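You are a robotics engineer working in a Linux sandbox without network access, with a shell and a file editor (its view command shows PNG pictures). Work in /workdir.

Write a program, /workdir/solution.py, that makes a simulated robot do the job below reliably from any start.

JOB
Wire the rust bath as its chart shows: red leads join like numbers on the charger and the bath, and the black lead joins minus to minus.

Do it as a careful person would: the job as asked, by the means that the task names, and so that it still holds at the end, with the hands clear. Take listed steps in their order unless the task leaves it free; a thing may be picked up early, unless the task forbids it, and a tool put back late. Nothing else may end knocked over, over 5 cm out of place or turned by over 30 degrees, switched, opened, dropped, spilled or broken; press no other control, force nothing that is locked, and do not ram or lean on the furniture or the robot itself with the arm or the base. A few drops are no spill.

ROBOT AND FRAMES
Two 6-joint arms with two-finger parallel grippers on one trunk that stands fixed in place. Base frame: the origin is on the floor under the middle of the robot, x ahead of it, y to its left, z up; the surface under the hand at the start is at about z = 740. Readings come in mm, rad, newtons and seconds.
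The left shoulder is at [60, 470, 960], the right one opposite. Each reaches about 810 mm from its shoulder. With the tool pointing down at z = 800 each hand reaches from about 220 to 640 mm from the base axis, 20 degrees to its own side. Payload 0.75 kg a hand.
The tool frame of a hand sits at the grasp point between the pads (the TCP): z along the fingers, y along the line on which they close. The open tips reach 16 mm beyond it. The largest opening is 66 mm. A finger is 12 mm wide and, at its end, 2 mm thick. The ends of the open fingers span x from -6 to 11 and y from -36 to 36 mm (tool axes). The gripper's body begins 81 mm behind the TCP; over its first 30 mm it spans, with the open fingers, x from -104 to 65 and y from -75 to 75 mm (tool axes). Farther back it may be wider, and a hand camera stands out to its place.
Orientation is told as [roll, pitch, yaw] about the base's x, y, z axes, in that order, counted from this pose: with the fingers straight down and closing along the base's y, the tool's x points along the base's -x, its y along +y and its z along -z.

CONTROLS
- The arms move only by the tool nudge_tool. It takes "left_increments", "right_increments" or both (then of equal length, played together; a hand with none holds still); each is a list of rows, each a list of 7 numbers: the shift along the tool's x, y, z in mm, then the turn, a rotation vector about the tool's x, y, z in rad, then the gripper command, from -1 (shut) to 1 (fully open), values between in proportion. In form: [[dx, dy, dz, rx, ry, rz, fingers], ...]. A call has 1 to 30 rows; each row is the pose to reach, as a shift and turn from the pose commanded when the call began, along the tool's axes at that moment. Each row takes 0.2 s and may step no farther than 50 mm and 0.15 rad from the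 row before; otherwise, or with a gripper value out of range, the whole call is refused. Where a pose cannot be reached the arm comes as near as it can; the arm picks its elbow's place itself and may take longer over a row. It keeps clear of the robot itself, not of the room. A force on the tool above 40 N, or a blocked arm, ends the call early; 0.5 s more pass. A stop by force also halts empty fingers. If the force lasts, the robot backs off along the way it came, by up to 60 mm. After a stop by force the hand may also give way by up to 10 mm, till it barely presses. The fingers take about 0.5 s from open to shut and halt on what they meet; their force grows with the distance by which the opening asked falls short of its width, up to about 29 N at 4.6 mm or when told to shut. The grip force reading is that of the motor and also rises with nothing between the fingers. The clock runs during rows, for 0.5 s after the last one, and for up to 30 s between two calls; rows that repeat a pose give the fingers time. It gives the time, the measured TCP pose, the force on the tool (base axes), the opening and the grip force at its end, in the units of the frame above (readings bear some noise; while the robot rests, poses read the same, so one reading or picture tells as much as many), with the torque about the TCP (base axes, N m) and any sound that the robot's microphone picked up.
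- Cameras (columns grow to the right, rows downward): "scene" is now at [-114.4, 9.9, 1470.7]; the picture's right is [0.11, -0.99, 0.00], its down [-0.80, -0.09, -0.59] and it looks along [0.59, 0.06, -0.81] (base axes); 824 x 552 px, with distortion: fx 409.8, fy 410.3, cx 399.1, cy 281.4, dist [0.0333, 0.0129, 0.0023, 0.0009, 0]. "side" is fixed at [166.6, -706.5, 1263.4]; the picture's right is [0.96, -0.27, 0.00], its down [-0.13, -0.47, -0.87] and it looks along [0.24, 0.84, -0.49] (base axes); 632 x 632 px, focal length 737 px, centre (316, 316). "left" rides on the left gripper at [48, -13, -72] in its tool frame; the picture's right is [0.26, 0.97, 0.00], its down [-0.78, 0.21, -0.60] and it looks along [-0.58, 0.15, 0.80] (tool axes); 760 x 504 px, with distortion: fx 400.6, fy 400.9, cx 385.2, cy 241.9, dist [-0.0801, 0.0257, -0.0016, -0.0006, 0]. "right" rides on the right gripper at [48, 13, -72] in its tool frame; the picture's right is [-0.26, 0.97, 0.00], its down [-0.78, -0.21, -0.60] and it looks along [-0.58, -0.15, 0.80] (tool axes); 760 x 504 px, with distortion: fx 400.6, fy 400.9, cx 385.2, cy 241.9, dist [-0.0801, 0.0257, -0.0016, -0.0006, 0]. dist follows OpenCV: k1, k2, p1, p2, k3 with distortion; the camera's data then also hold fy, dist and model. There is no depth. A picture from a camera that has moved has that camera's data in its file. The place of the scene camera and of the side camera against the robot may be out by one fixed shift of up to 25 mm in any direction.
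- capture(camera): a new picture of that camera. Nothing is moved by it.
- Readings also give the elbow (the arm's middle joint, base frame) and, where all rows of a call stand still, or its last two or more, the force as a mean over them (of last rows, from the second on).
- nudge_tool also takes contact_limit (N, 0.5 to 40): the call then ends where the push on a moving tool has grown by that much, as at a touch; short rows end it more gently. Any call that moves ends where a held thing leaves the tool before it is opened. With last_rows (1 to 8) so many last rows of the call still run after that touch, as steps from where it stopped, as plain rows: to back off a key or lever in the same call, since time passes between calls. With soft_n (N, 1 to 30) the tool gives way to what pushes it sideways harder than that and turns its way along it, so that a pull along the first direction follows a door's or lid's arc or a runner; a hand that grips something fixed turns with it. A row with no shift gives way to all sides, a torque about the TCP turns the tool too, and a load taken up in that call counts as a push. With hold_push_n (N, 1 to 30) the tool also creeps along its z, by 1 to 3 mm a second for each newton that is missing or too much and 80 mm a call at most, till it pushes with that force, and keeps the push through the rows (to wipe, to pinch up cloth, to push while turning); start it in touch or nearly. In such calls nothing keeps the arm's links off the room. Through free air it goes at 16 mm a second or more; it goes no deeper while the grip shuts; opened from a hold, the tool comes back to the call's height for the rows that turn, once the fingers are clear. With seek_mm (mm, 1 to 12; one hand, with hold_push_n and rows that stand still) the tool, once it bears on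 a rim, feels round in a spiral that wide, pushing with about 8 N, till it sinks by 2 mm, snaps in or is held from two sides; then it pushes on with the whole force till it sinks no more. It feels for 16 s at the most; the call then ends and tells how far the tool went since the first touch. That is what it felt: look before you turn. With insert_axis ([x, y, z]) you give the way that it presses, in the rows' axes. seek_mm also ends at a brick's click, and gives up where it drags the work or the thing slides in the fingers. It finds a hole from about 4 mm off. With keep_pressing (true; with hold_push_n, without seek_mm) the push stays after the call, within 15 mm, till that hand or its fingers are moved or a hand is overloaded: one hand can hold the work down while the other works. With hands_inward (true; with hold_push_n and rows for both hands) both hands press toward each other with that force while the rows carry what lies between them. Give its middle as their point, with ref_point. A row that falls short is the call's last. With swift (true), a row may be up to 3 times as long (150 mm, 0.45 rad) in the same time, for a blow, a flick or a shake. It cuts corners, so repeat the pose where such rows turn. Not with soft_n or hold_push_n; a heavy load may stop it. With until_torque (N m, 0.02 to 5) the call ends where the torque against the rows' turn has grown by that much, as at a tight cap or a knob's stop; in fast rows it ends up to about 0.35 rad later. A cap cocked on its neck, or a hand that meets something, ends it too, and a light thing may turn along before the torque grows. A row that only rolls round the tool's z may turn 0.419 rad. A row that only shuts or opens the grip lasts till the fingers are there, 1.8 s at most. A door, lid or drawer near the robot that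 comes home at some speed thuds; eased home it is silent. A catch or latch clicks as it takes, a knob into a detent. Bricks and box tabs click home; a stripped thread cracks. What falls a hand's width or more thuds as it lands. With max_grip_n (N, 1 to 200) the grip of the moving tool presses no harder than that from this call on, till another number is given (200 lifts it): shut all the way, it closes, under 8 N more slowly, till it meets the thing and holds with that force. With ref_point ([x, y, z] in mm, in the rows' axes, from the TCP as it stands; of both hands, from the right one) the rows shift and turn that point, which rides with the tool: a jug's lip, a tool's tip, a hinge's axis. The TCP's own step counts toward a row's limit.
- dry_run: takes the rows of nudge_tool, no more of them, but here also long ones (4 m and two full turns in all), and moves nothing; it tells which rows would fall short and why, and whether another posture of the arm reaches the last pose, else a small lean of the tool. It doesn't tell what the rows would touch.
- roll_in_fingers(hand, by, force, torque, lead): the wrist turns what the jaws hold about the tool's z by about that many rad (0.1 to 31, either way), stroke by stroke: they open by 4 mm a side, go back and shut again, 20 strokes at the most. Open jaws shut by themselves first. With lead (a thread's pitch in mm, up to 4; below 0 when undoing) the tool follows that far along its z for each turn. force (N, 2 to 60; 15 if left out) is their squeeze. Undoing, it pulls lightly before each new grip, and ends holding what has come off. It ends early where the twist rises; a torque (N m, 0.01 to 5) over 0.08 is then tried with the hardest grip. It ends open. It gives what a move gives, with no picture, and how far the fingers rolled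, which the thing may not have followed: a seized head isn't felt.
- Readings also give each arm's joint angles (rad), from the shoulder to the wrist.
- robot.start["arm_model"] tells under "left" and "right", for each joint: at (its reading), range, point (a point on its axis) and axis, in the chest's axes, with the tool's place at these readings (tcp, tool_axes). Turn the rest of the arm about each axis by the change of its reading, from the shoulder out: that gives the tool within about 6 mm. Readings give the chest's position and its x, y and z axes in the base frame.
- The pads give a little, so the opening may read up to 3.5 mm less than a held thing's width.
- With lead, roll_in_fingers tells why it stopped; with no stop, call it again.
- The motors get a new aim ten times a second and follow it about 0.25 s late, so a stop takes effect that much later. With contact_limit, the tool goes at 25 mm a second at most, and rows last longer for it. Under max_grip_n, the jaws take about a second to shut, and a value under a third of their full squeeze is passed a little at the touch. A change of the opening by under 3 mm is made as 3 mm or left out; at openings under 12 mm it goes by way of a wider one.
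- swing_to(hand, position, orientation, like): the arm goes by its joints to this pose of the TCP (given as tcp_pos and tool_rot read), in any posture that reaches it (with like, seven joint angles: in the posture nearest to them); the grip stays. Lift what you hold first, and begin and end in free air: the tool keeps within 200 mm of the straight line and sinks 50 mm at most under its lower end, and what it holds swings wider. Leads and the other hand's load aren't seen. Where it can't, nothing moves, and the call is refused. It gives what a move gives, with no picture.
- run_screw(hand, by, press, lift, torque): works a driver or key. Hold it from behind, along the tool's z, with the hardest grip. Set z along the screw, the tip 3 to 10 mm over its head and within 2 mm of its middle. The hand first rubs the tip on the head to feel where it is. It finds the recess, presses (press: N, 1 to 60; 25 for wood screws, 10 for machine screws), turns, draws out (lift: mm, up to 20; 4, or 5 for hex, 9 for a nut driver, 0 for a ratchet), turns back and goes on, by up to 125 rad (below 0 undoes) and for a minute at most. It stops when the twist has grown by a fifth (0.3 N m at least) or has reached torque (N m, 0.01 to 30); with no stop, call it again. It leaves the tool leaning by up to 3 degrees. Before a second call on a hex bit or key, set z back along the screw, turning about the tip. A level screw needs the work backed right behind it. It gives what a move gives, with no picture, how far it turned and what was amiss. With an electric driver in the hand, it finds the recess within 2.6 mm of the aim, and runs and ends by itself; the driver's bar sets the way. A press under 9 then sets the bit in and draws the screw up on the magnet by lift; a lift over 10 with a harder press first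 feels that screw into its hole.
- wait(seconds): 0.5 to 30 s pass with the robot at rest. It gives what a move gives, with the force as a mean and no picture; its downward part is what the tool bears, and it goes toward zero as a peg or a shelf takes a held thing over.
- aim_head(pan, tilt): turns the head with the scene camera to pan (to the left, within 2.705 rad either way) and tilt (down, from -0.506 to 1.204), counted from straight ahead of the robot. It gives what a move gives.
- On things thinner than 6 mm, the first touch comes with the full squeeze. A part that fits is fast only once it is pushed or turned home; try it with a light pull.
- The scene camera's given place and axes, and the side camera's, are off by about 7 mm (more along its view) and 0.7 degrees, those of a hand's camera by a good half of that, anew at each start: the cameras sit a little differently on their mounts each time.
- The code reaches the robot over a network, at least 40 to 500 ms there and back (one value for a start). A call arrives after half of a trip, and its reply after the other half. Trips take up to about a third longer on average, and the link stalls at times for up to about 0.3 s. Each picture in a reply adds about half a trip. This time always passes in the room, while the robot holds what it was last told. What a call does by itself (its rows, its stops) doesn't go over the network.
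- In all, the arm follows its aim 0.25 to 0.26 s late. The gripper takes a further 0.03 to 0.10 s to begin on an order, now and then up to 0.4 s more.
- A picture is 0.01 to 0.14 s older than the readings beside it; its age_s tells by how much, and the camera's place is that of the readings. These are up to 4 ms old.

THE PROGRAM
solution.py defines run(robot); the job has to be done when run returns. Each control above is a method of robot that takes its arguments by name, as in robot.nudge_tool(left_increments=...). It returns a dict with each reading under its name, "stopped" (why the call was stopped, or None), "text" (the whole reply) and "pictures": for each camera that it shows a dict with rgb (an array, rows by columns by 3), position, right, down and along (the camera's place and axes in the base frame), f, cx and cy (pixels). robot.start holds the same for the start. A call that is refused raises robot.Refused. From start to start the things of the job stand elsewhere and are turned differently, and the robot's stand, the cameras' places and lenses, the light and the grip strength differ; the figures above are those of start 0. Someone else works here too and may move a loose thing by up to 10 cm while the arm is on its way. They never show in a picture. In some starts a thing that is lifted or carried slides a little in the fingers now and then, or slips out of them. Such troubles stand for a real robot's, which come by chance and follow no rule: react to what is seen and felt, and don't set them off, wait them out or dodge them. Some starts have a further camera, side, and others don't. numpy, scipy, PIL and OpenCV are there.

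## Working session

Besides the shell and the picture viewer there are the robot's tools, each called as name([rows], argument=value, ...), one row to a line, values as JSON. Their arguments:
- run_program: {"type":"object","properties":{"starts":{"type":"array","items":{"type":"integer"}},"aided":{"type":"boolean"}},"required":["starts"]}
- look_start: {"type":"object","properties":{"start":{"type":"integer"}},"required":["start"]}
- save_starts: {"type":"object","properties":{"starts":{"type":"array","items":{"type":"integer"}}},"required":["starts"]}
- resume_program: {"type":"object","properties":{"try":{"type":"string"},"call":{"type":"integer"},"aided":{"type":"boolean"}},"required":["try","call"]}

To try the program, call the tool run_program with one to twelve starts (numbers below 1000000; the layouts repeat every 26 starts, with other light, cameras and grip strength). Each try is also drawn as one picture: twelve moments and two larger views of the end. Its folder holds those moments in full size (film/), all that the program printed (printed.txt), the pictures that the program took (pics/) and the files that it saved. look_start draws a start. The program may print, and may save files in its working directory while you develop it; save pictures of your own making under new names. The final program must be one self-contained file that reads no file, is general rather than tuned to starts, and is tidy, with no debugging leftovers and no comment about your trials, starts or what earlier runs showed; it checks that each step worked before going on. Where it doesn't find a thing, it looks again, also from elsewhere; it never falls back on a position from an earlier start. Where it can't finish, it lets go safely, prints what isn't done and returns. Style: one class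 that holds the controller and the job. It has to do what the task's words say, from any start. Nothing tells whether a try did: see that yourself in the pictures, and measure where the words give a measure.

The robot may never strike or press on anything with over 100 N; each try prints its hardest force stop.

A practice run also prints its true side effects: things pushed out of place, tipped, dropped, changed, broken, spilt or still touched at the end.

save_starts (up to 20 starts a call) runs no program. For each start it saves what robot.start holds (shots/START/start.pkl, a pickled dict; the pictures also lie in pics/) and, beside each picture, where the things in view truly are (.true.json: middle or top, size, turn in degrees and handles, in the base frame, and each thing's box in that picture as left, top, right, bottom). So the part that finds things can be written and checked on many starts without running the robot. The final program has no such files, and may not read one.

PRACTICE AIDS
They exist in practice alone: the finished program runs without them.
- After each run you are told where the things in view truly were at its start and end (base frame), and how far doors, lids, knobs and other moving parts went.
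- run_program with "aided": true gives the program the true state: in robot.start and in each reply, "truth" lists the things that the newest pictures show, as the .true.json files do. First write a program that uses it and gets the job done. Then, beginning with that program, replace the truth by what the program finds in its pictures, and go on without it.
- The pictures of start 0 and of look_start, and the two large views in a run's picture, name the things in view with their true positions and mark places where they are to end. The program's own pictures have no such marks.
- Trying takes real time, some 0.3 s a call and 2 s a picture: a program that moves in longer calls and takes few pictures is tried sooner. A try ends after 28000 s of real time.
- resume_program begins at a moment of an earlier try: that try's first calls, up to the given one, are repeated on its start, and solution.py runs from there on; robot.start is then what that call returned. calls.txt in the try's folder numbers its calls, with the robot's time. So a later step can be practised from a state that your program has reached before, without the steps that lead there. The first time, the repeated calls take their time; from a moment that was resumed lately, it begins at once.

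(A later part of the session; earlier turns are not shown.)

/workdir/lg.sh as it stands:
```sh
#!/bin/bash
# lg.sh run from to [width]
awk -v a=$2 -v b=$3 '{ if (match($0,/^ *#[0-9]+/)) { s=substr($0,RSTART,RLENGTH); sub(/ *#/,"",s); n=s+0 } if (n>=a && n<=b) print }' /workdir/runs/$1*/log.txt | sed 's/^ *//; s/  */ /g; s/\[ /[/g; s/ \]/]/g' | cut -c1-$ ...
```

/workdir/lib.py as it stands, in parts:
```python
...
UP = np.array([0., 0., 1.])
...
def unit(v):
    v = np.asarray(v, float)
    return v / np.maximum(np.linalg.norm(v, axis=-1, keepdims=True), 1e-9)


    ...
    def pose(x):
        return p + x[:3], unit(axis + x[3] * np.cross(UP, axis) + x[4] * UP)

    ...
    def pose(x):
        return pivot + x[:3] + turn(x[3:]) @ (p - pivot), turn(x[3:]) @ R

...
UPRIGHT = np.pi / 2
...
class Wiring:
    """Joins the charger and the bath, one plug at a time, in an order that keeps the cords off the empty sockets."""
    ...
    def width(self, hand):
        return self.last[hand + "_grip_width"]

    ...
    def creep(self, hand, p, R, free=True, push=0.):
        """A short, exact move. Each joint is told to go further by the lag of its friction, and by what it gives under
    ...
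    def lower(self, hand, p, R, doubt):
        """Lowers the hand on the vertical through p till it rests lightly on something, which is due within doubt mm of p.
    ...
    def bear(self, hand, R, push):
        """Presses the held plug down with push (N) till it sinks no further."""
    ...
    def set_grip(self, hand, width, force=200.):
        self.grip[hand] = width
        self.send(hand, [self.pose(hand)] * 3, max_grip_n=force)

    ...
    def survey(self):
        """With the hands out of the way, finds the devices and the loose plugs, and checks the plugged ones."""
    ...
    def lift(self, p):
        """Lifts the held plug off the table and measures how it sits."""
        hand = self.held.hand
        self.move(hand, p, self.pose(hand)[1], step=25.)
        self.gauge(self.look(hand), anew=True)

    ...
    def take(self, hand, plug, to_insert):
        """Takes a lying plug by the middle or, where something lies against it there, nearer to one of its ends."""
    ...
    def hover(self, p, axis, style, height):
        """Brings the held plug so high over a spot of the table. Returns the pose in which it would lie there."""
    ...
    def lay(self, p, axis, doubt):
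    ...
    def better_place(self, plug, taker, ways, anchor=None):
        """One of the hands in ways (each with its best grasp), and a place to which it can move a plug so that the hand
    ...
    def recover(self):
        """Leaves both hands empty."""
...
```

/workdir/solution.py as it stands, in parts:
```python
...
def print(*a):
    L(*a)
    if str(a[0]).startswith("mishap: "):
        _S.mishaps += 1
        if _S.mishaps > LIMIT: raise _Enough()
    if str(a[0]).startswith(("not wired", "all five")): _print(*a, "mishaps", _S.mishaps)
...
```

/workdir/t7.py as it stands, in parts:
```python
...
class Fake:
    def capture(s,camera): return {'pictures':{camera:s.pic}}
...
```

```bash
cd /workdir; ./lg.sh 033_start22 466 502 150 | grep -v "^held False"; echo; ./lg.sh 033_start9 534 552 150| grep -v "^held False"
```

```text
#466 t648 l 2 c[404.4 232.7 759.1] -> [404.6 232.7 759.2] F [0. 1. 9.] w 27.8 ['stops so far: 2, the hardest at 41 N']
#467 t649 l 3 -> [403.2 232.1 758.8] F [-2. -0. 12.] w 13.6 {'max_grip_n': 200.0} ['stops so far: 2, the hardest at 41 N']
= True
#468 t651 l 4 m[403.4 217.1 843.8] -> [398.6 223.6 824.2] F [2. -0. -2.] w 13.6 ['stops so far: 2, the hardest at 41 N']
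#469 pic left true [402.0, 236.0, 814.0] tilt 92 yaw 132.0
held True 0.80 0.76 [3.7 0.4 12.8] slant 85.4
mount [(array([-2.7, 2.7, 4.3]), np.float64(0.92)), (array([0., 0., 0.]), 0.0)] offset [array([16.6, -8.3, -0.]), array([17.3, -8.5, -0.])]
trim
#470 t654 l 8 m[384.8 173.2 821.7] -> [389.5 168.9 839.4] F [-3. 3. 1.] w 13.6 ['stops so far: 2, the hardest at 41 N']
#471 t656 l 6 c[391. 192.2 781.7] -> [391. 193.2 781.7] F [1. -1. 2.] w 13.6 ['stops so far: 2, the hardest at 41 N']
#472 t657 l 3 -> [390.9 194. 780.7] F [-0. 0. 2.] w 14.3 {'max_grip_n': 5.0} ['stops so far: 2, the hardest at 41 N']
lower left [391. 192.2 751.7] R[-108. 0. 45.] 11
#473 t658 l 3 c[391. 192.2 766.7] -> [392.4 191.1 768.6] F [-3. 3. 2.] w 14.3 ['stops so far: 2, the hardest at 41 N']
#474 t660 l 2 c[391. 192.2 764.2] -> [391.7 192.7 763.4] F [-0. 1. 2.] w 14.3 ['stops so far: 2, the hardest at 41 N']
#475 t661 l 2 c[391. 192.2 761.7] -> [391.4 191.9 762.7] F [-2. 4. 2.] w 14.3 ['stops so far: 2, the hardest at 41 N']
#476 t662 l 2 c[391. 192.2 759.2] -> [391.7 191.3 762.1] F [0. 2. 3.] w 14.3 ['stops so far: 2, the hardest at 41 N']
= 10.36
#477 t663 l 2 c[391.7 191.3 762.1] F5 -> [389.6 191.9 759.] F [-2. 4. 3.] w 14.3 ['stops so far: 2, the hardest at 41 N']
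#478 t665 l 2 c[391.7 191.3 759.] F5 -> [389.9 192.2 754.5] F [-1. 4. 2.] w 14.5 ['stops so far: 2, the hardest at 41 N']
#479 t666 l 3 c[391.7 191.3 754.5] F5 -> [389.1 191.4 750.5] F [-2. 5. 4.] w 14.5 ['stops so far: 2, the hardest at 41 N']
#480 t667 l 3 c[391.7 191.3 750.5] F5 -> [389.8 190.6 749.3] F [-2. 4. 6.] w 14.5 ['stops so far: 2, the hardest at 41 N']
#481 t668 l 2 c[391.7 191.3 749.3] F5 -> [390. 190.5 749.2] F [-3. 6. 8.] w 14.5 ['stops so far: 2, the hardest at 41 N']
#482 t670 l 2 c[390. 190.5 749.2] -> [390.2 190.4 749.6] F [-2. 4. 6.] w 14.5 ['stops so far: 2, the hardest at 41 N']
#483 t671 l 3 -> [390.3 190.3 749.5] F [-0. 2. 5.] w 13.8 {'max_grip_n': 200.0} ['stops so far: 2, the hardest at 41 N']
#484 t672 l 3 m[390.3 190.3 819.5] -> [386.9 193.4 802.8] F [2. -3. -3.] w 13.8 ['stops so far: 2, the hardest at 41 N']
#485 pic left true [398.0, 210.0, 807.0] tilt 113 yaw 79.0
held True 0.98 0.88 [4.5 0.4 13.1] slant 65.7
#486 t675 l 4 m[367.2 171.9 821.7] -> [367.6 168. 838.2] F [-4. 5. 1.] w 13.8 ['stops so far: 2, the hardest at 41 N']
#487 t677 l 6 c[365.1 191.8 781.7] -> [364.8 191.5 782.6] F [0. -1. 0.] w 13.8 ['stops so far: 2, the hardest at 41 N']
#488 t678 l 3 -> [364.3 192.3 781.3] F [-0. 1. 1.] w 14.3 {'max_grip_n': 5.0} ['stops so far: 2, the hardest at 41 N']
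lower left [365.1 191.8 751.7] R[-84. 0. 45.] 11
#489 t679 l 3 c[365.1 191.8 766.7] -> [365.5 190.9 767.8] F [-2. 4. 1.] w 14.3 ['stops so far: 2, the hardest at 41 N']
#490 t680 l 2 c[365.1 191.8 764.2] -> [364.4 191.9 762.6] F [2. -1. 2.] w 14.3 ['stops so far: 2, the hardest at 41 N']
#491 t682 l 2 c[365.1 191.8 759.2] -> [365.6 190.7 760.9] F [-1. 2. 2.] w 14.3 ['stops so far: 2, the hardest at 41 N']
#492 t683 l 2 c[365.1 191.8 756.7] -> [365.2 191.6 757.5] F [-3. 4. 1.] w 14.3 ['stops so far: 2, the hardest at 41 N']
#493 t684 l 2 c[365.1 191.8 754.2] -> [365.4 191.5 756.] F [-2. 3. 0.] w 14.3 ['stops so far: 2, the hardest at 41 N']
#494 t685 l 2 c[365.1 191.8 751.7] -> [366.2 191. 753.4] F [-2. 3. 2.] w 14.3 ['stops so far: 2, the hardest at 41 N']
#495 t686 l 2 c[365.1 191.8 749.2] -> [366. 191.3 751.4] F [-2. 4. 2.] w 14.3 ['stops so far: 2, the hardest at 41 N']
#496 t687 l 2 c[365.1 191.8 746.7] -> [367.8 190. 750.] F [-4. 6. 5.] w 14.3 ['stops so far: 2, the hardest at 41 N']
#497 t688 l 2 c[365.1 191.8 744.2] -> [368.1 190.2 749.4] F [-0. -2. 12.] w 14.3 ['stops so far: 2, the hardest at 41 N']
= -2.34
#498 t690 l 3 c[368.1 190.2 749.4] F5 -> [368.6 189.1 749.3] F [-5. 7. 8.] w 14.3 ['stops so far: 2, the hardest at 41 N']
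#499 t691 l 2 c[368.6 189.1 749.3] -> [369.5 188.9 749.8] F [-4. 4. 6.] w 14.3 ['stops so far: 2, the hardest at 41 N']
#500 t692 l 3 -> [370. 188.9 750.1] F [-3. 4. 4.] w 13.8 {'max_grip_n': 200.0} ['stops so far: 2, the hardest at 41 N']
#501 t694 l 3 m[370. 188.9 820.1] -> [368.2 191.3 802.1] F [3. -3. -1.] w 13.8 ['stops so far: 2, the hardest at 41 N']
#502 pic left true [372.0, 209.0, 806.0] tilt 113 yaw 97.0
held True 0.99 0.82 [4.3 0.4 13.7] slant 65.8
!! the plug does not take its place in the fingers
!! the plug does not take its place in the fingers
mishap: the plug does not take its place in the fingers
recover
put_back
pull_out

#534 t706 r 2 c[358.4 -251.8 763.] -> [358.2 -252.1 762.5] F [-2. -1. 1.] w 30.4 
#535 t707 r 2 c[358.4 -251.8 760.] -> [358.7 -251.8 760.] F [-2. -1. 2.] w 30.4 
#536 t709 r 3 -> [359.4 -251.4 760.1] F [-2. -1. 2.] w 13.3 {'max_grip_n': 200.0} 
= True
#537 t710 r 4 m[362.9 -236.8 845.1] -> [361.5 -241.3 831.8] F [-0. 0. -2.] w 13.3 
#538 pic right true [360.0, -247.0, 820.0] tilt 91 yaw 162.0
held True 0.92 0.76 [3.3 -0.5 13.9] slant 88.4
mount [(array([-1.5, -1.6, -1.4]), np.float64(0.96)), (array([3.2, -0.4, -6.1]), np.float64(1.0))] offset [array([-5.4, -8. , 0.]), array([-7.8, 5.7, 
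trim
#539 t713 r 7 m[364. -205.8 821.7] -> [368.1 -202.4 834.1] F [-4. -5. 0.] w 13.3 
#540 t715 r 6 c[357.8 -224.8 781.7] -> [358.1 -223.8 783.2] F [1. 1. 2.] w 13.3 
#541 t716 r 3 -> [357.9 -225. 781.4] F [-3. -2. 2.] w 14.2 {'max_grip_n': 5.0} 
lower right [357.8 -224.8 751.7] R[72. 0. 45.] 11
#542 t717 r 3 c[357.8 -224.8 766.7] -> [358.9 -224.2 769.2] F [-2. -2. 4.] w 14.2 
#543 t718 r 2 c[357.8 -224.8 764.2] -> [357.9 -225.5 764.6] F [0. -1. 4.] w 14.4 
#544 t719 r 2 c[357.8 -224.8 761.7] -> [358.6 -224.6 761.3] F [-3. -4. 3.] w 14.2 
#545 t721 r 2 c[357.8 -224.8 759.2] -> [357.7 -225.6 756.8] F [2. 0. 3.] w 14.2 
#546 t722 r 2 c[357.8 -224.8 754.2] -> [358. -224.9 756.1] F [-3. -5. 6.] w 14.4 
#547 t723 r 2 c[357.8 -224.8 751.7] -> [357.9 -224.9 754.1] F [-3. -3. 11.] w 14.4 
#548 t724 r 2 c[357.8 -224.8 749.2] -> [358. -224.8 754.1] F [-4. -5. 12.] w 14.2 
= 2.36
#549 t725 r 3 c[358. -224.8 754.1] F5 -> [358. -224.9 754.] F [-0. 0. 12.] w 14.2 
#550 t726 r 2 c[358. -224.9 754.] -> [357.9 -224.9 754.] F [2. 4. 9.] w 14.2 
#551 t727 r 3 -> [357.7 -224.8 754.1] F [1. 2. 9.] w 13.5 {'max_grip_n': 200.0} 
#552 t728 r 3 m[357.7 -224.8 824.1] -> [353.3 -228. 806.3] F [3. 3. -2.] w 13.5 
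```

```bash
cd /workdir; cat xb.sh; cat x0.py | head -30; cat x3.py | head -40
```

```text
#!/bin/bash
cd /workdir; (cat lib.py x0.py $1; shift; for a in "$@"; do echo "$a"; done) > solution.py
np.set_printoptions(precision=1, suppress=True, linewidth=250)
class X(Wiring):
    def __init__(s, robot):
        s.robot=robot; s.last=robot.start
        s.shoulder={h: np.array([60,470.*SIDES[h],960]) for h in SIDES}
        s.h=h=min(SIDES,key=lambda h:robot.start[h+'_grip_width'])
        s.grip={k: 0. if k==h else 66. for k in SIDES}; s.lag={k: np.zeros(6) for k in SIDES}
        a=np.radians(50); s.held=Bag(hand=h,p=np.array([1.,0,10]),axis=np.array([np.sin(a),0,np.cos(a)]),plug=Bag())
        s.p0,s.R0=s.pose(h)
    def show(s,tag):
        p,R=s.pose(s.h); r=s.last
        print(tag,(p-s.p0).round(1),'rot',np.degrees(turn_of(R@s.R0.T)).round(1),'F',np.round(r[s.h+'_force']),'T',np.round(r[s.h+'_wrist_torque'],2),'SNAP'*('snap' in r['text']),(r['stopped'] or '')[:50])
        return 'snap' in r['text']
    def truth(s):
        T=s.robot.capture(camera=s.h)['truth']; p=s.pose(s.h)[0]
        t=min([t for t in T if 'plug' in t['name']],key=lambda t:np.linalg.norm(t['centre']-p)); print('  true',t['centre'],t['tilt'],t['yaw'])
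    def raw(s,rows,**k):
        s.last=s.robot.nudge_tool(**{s.h+'_increments':[[*map(float,r),-1.] for r in rows]},**k)
    def down(s): return list(map(float,s.pose(s.h)[1].T@-UP))
def run(robot):
    s=X(robot); h=s.h; held=s.held
    held.p=np.array(HP); a=np.radians(SL); held.axis=np.array([np.sin(a),0,np.cos(a)]); held.home=False
    s.mount={}; s.offset={k:np.zeros(3) for k in SIDES}; s.devices=[]; s.plugs=[]; held.plug.mate=None
    s.path=lambda hand,start,goal,step:[goal]
    s.lag[h]=np.array(LAG(s))
    s.creep(h,*s.pose(h),free=False); s.show('unload'); s.truth()
    p,R=s.pose(h)
    face=np.r_[p[:2],TOP-11.5]+R@(held.p-BODY*held.axis)
    s.set_grip(h,22.)
    corner=np.array([8.3,0,15])
    goal=face+5.5*UP-R@corner
    s.move(h,goal,R,within=1.5); s.show('up'); print(goal-s.p0); s.truth()
    s.held.home=True
    s.set_grip(h,0.,5.); print('w',s.width(h)); s.truth()
    held.p=corner-TIP*held.axis
    line=s.pose(h)[0]
    for F in (4,8,12,16,20,23,26,29,32):
        for k in range(3):
            z=s.pose(h)[0][2]
            s.creep(h,np.r_[line[:2],z],R,free=False,push=F)
            sn=s.show('F%d'%F)
            if sn or s.pose(h)[0][2]>z-1.5: break
        if sn: break
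    s.truth(); s.robot.capture(camera='scene')
    s.creep(h,*s.pose(h),free=False); s.set_grip(h,26.); s.truth()
def LAG(s):
    p,R=s.pose(s.h); J=s.chain(s.h)[2]
    return np.sign(s.joint_step(s.h,np.r_[-2*UP,0,0,0]))*PLAY+J.T@np.r_[-F0*UP,np.cross(R@(s.held.p+TIP*s.held.axis),-F0*UP)]/STIFFNESS
```

```bash
cd /workdir; cat > x4.py <<'E'
def run(robot):
    w=Wiring(robot); w.survey(); hand='left'
    def meas(tag):
        r=robot.capture(camera=hand); p,R=w.pose(hand); w.held.axis=unit(w.held.axis)
        t=min([t for t in r['truth'] if 'plug' in t['name']],key=lambda t:np.linalg.norm(t['centre']-p))
        out.append('%s z%.1f F%.0f g%.0f w%.1f t%d c%d'%(tag,p[2],w.last[hand+'_force'][2],w.last[hand+'_grip_force'],w.width(hand),t['tilt']-90,t['centre'][2]))
    plugs=sorted([p for p in w.plugs if p.axis[1]>0],key=lambda p:p.p[0])[1:4]
    for plug,variant in zip(plugs,'ABC'):
      out=[variant]
      try:
        w.best_grasp=lambda hand,plug,to_insert,at=None:(1,(UPRIGHT,0,False))
        w.take(hand,plug,True); held=w.held; out.append(str(held.p))
        held.style=(w.TRIM,0,False); _,p,axis=w.better_place(plug,None,{hand:(1,held.style)})
        q,R=w.hover(p,axis,held.style,30)
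        w.set_grip(hand,0.,2.5 if variant=='B' else 5.)
        if variant=='A':
            w.lower(hand,q,R,11); w.bear(hand,R,5.); meas('5N'); w.bear(hand,R,12.); meas('12N'); w.bear(hand,R,18.); meas('18N'); w.set_grip(hand,0.,2.); w.bear(hand,R,12.); meas('g2')
        if variant=='B':
            w.lower(hand,q,R,11); w.bear(hand,R,5.); meas('5N'); w.bear(hand,R,12.); meas('12N')
        if variant=='C':
            w.lower(hand,q,R,11); w.bear(hand,R,5.); meas('5N')
            for k in (3,6): w.creep(hand,np.r_[(q+k*axis)[:2],w.pose(hand)[0][2]],R,free=False,push=7.); meas('drag')
        w.creep(hand,*w.pose(hand),free=False); meas('off')
        held.axis=unit(held.axis+2*R.T@axis); w.set_grip(hand,0.); meas('shut'); w.lift(w.pose(hand)[0]+UP*70); meas('up')
        out.append('%s %.0f'%(held.p,np.degrees(np.arctan2(held.axis[0],held.axis[2]))))
        w.lay(plug.p,plug.axis,12)
      except Mishap as m: out.append(str(m)); w.recover()
      print(' | '.join(out))
E
(cat lib.py; echo 'np.set_printoptions(precision=1, suppress=True)'; cat x4.py) > solution.py
```

```text
(no output)
```

run_program(starts=[22,9], aided=true)

```text
start 22: the program ran to its end; ended at 245 s after 200 calls; force stops 1, the hardest at 40 N; side effects: none; picture: runs/034_start22/film.png
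truly, at the start (base frame, mm): red lead middle [298.0, -24.0, 743.0]; red banana plug middle [300.0, 245.0, 747.0], turned 178.0 degrees; red banana plug middle [297.0, -293.0, 747.0], turned 178.0 degrees; red lead middle [336.0, -25.0, 743.0]; red banana plug middle [336.0, 244.0, 747.0], turned -180.0 degrees; red banana plug middle [336.0, -294.0, 747.0], turned 180.0 degrees; red lead middle [402.0, -23.0, 743.0]; red banana plug middle [402.0, 246.0, 747.0], turned -180.0 degrees; red banana plug middle [402.0, -292.0, 747.0], turned 180.0 degrees; red lead middle [435.0, -15.0, 743.0]; red banana plug middle [435.0, 254.0, 747.0], turned -180.0 degrees; red banana plug middle [435.0, -284.0, 747.0], turned 180.0 degrees; black lead middle [369.0, -20.0, 743.0]; black banana plug middle [369.0, 249.0, 747.0], turned -180.0 degrees; black banana plug middle [369.0, -289.0, 747.0], turned 180.0 degrees; blue charger middle [557.0, 125.0, 780.0], turned -71.0 degrees
truly, at the end (base frame, mm): red lead middle [297.0, -24.0, 743.0]; red banana plug middle [299.0, 245.0, 747.0], turned 179.0 degrees; red banana plug middle [297.0, -293.0, 747.0], turned 180.0 degrees; red lead middle [335.0, -28.0, 743.0]; red banana plug middle [343.0, 238.0, 751.0], turned 60.0 degrees; red banana plug middle [336.0, -295.0, 747.0], turned 179.0 degrees; red lead middle [393.0, -35.0, 744.0]; red banana plug middle [312.0, 213.0, 750.0], turned 101.0 degrees; red banana plug middle [400.0, -292.0, 748.0], turned -14.0 degrees; red lead middle [435.0, -15.0, 743.0]; red banana plug middle [435.0, 254.0, 747.0], turned -180.0 degrees; red banana plug middle [435.0, -284.0, 747.0], turned 180.0 degrees; black lead middle [372.0, -24.0, 743.0]; black banana plug middle [374.0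, 246.0, 751.0], turned 73.0 degrees; black banana plug middle [369.0, -293.0, 748.0], turned 177.0 degrees; blue charger middle [557.0, 125.0, 780.0], turned -71.0 degrees
A | [ 1.7  0.4 13.3] | 5N z747.5 F9 g4 w14.5 t14 c751 | 12N z747.2 F21 g5 w14.3 t13 c751 | 18N z747.0 F31 g5 w14.3 t13 c751 | g2 z747.1 F25 g2 w14.5 t13 c751 | off z747.3 F9 g4 w14.5 t13 c751 | shut z747.4 F9 g25 w13.6 t13 c751 | up z799.4 F-1 g25 w13.6 t14 c804 | [ 4.9  0.3 10.8] 55
B | [ 2.8  0.4 13.9] | 5N z749.2 F11 g2 w14.5 t16 c751 | 12N z747.7 F20 g2 w14.5 t10 c750 | off z747.8 F10 g3 w14.5 t10 c750 | shut z747.9 F10 g24 w13.8 t10 c750 | up z799.9 F-3 g25 w13.8 t10 c803 | [ 5.1  0.4 14.4] 54
C | [ 2.   0.4 13.4] | 5N z747.1 F10 g5 w14.5 t12 c751 | drag z746.9 F15 g4 w14.5 t12 c750 | drag z747.2 F6 g5 w14.5 t11 c750 | off z747.3 F2 g5 w14.5 t11 c750 | shut z747.3 F2 g25 w13.8 t11 c750 | up z804.3 F-2 g25 w13.6 t12 c808 | [ 5.1  0.4 11.6] 54 | the left arm was stopped: stopped in row 2 (left hand): the force on the tool passed its limit at 40 N (the readings are from after the stop); the commanded pose is now the measured one

start 9: the program ran to its end; ended at 208 s after 183 calls; force stops 1, the hardest at 41 N; side effects: none; picture: runs/034_start9/film.png
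truly, at the start (base frame, mm): red lead middle [295.0, 57.0, 743.0]; red banana plug middle [303.0, 325.0, 747.0], turned 177.0 degrees; red banana plug middle [288.0, -212.0, 747.0], turned 176.0 degrees; red lead middle [331.0, 30.0, 743.0]; red banana plug middle [337.0, 299.0, 747.0], turned 177.0 degrees; red banana plug middle [326.0, -239.0, 747.0], turned 177.0 degrees; red lead middle [402.0, 27.0, 743.0]; red banana plug middle [402.0, 296.0, 747.0], turned -180.0 degrees; red banana plug middle [402.0, -242.0, 747.0], turned 180.0 degrees; red lead middle [435.0, 35.0, 743.0]; red banana plug middle [435.0, 304.0, 747.0], turned -180.0 degrees; red banana plug middle [435.0, -234.0, 747.0], turned 180.0 degrees; black lead middle [367.0, 31.0, 743.0]; black banana plug middle [370.0, 300.0, 747.0], turned 178.0 degrees; black banana plug middle [364.0, -238.0, 747.0], turned 177.0 degrees; blue charger middle [525.0, 168.0, 780.0], turned -90.0 degrees
truly, at the end (base frame, mm): red lead middle [294.0, 57.0, 743.0]; red banana plug middle [303.0, 326.0, 748.0], turned 176.0 degrees; red banana plug middle [288.0, -212.0, 747.0], turned 178.0 degrees; red lead middle [330.0, 25.0, 743.0]; red banana plug middle [332.0, 294.0, 751.0], turned 76.0 degrees; red banana plug middle [325.0, -245.0, 748.0], turned -179.0 degrees; red lead middle [394.0, 20.0, 744.0]; red banana plug middle [302.0, 243.0, 749.0], turned 166.0 degrees; red banana plug middle [399.0, -232.0, 748.0], turned 179.0 degrees; red lead middle [435.0, 35.0, 743.0]; red banana plug middle [435.0, 304.0, 747.0], turned -180.0 degrees; red banana plug middle [435.0, -234.0, 747.0], turned -180.0 degrees; black lead middle [370.0, 29.0, 742.0]; black banana plug middle [367.0, 300.0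, 751.0], turned 76.0 degrees; black banana plug middle [363.0, -241.0, 748.0], turned 178.0 degrees; blue charger middle [525.0, 168.0, 780.0], turned -90.0 degrees
A | [ 0.8  0.3 12.2] | 5N z756.7 F17 g6 w14.2 t10 c750 | 12N z756.6 F25 g6 w14.2 t9 c750 | 18N z756.6 F33 g6 w14.2 t9 c750 | g2 z756.6 F23 g4 w14.2 t9 c750 | off z756.7 F6 g4 w14.4 t9 c750 | shut z756.7 F8 g33 w13.5 t9 c750 | up z811.9 F-2 g33 w13.5 t10 c806 | [ 2.9  0.4 10.9] 56
B | [ 1.7  0.2 12.5] | 5N z756.8 F16 g4 w14.4 t6 c749 | 12N z756.8 F23 g4 w14.4 t6 c749 | off z756.8 F9 g4 w14.4 t6 c749 | shut z756.9 F6 g34 w13.5 t6 c749 | up z810.3 F-2 g33 w13.5 t7 c804 | [ 4.2  0.3 11.9] 55
C | [ 0.9  0.2 13.1] | 5N z757.2 F14 g6 w14.2 t5 c749 | drag z757.2 F17 g5 w14.2 t5 c749 | drag z757.2 F20 g5 w14.2 t4 c749 | off z757.3 F8 g5 w14.2 t4 c749 | shut z757.3 F6 g33 w13.5 t4 c749 | up z811.0 F-3 g33 w13.5 t5 c802 | [ 3.8  0.3 11.7] 52 | the left arm was stopped: stopped in row 3 (left hand): the force on the tool passed its limit at 41 N (the readings are from after the stop); the commanded pose is now the measured one
```

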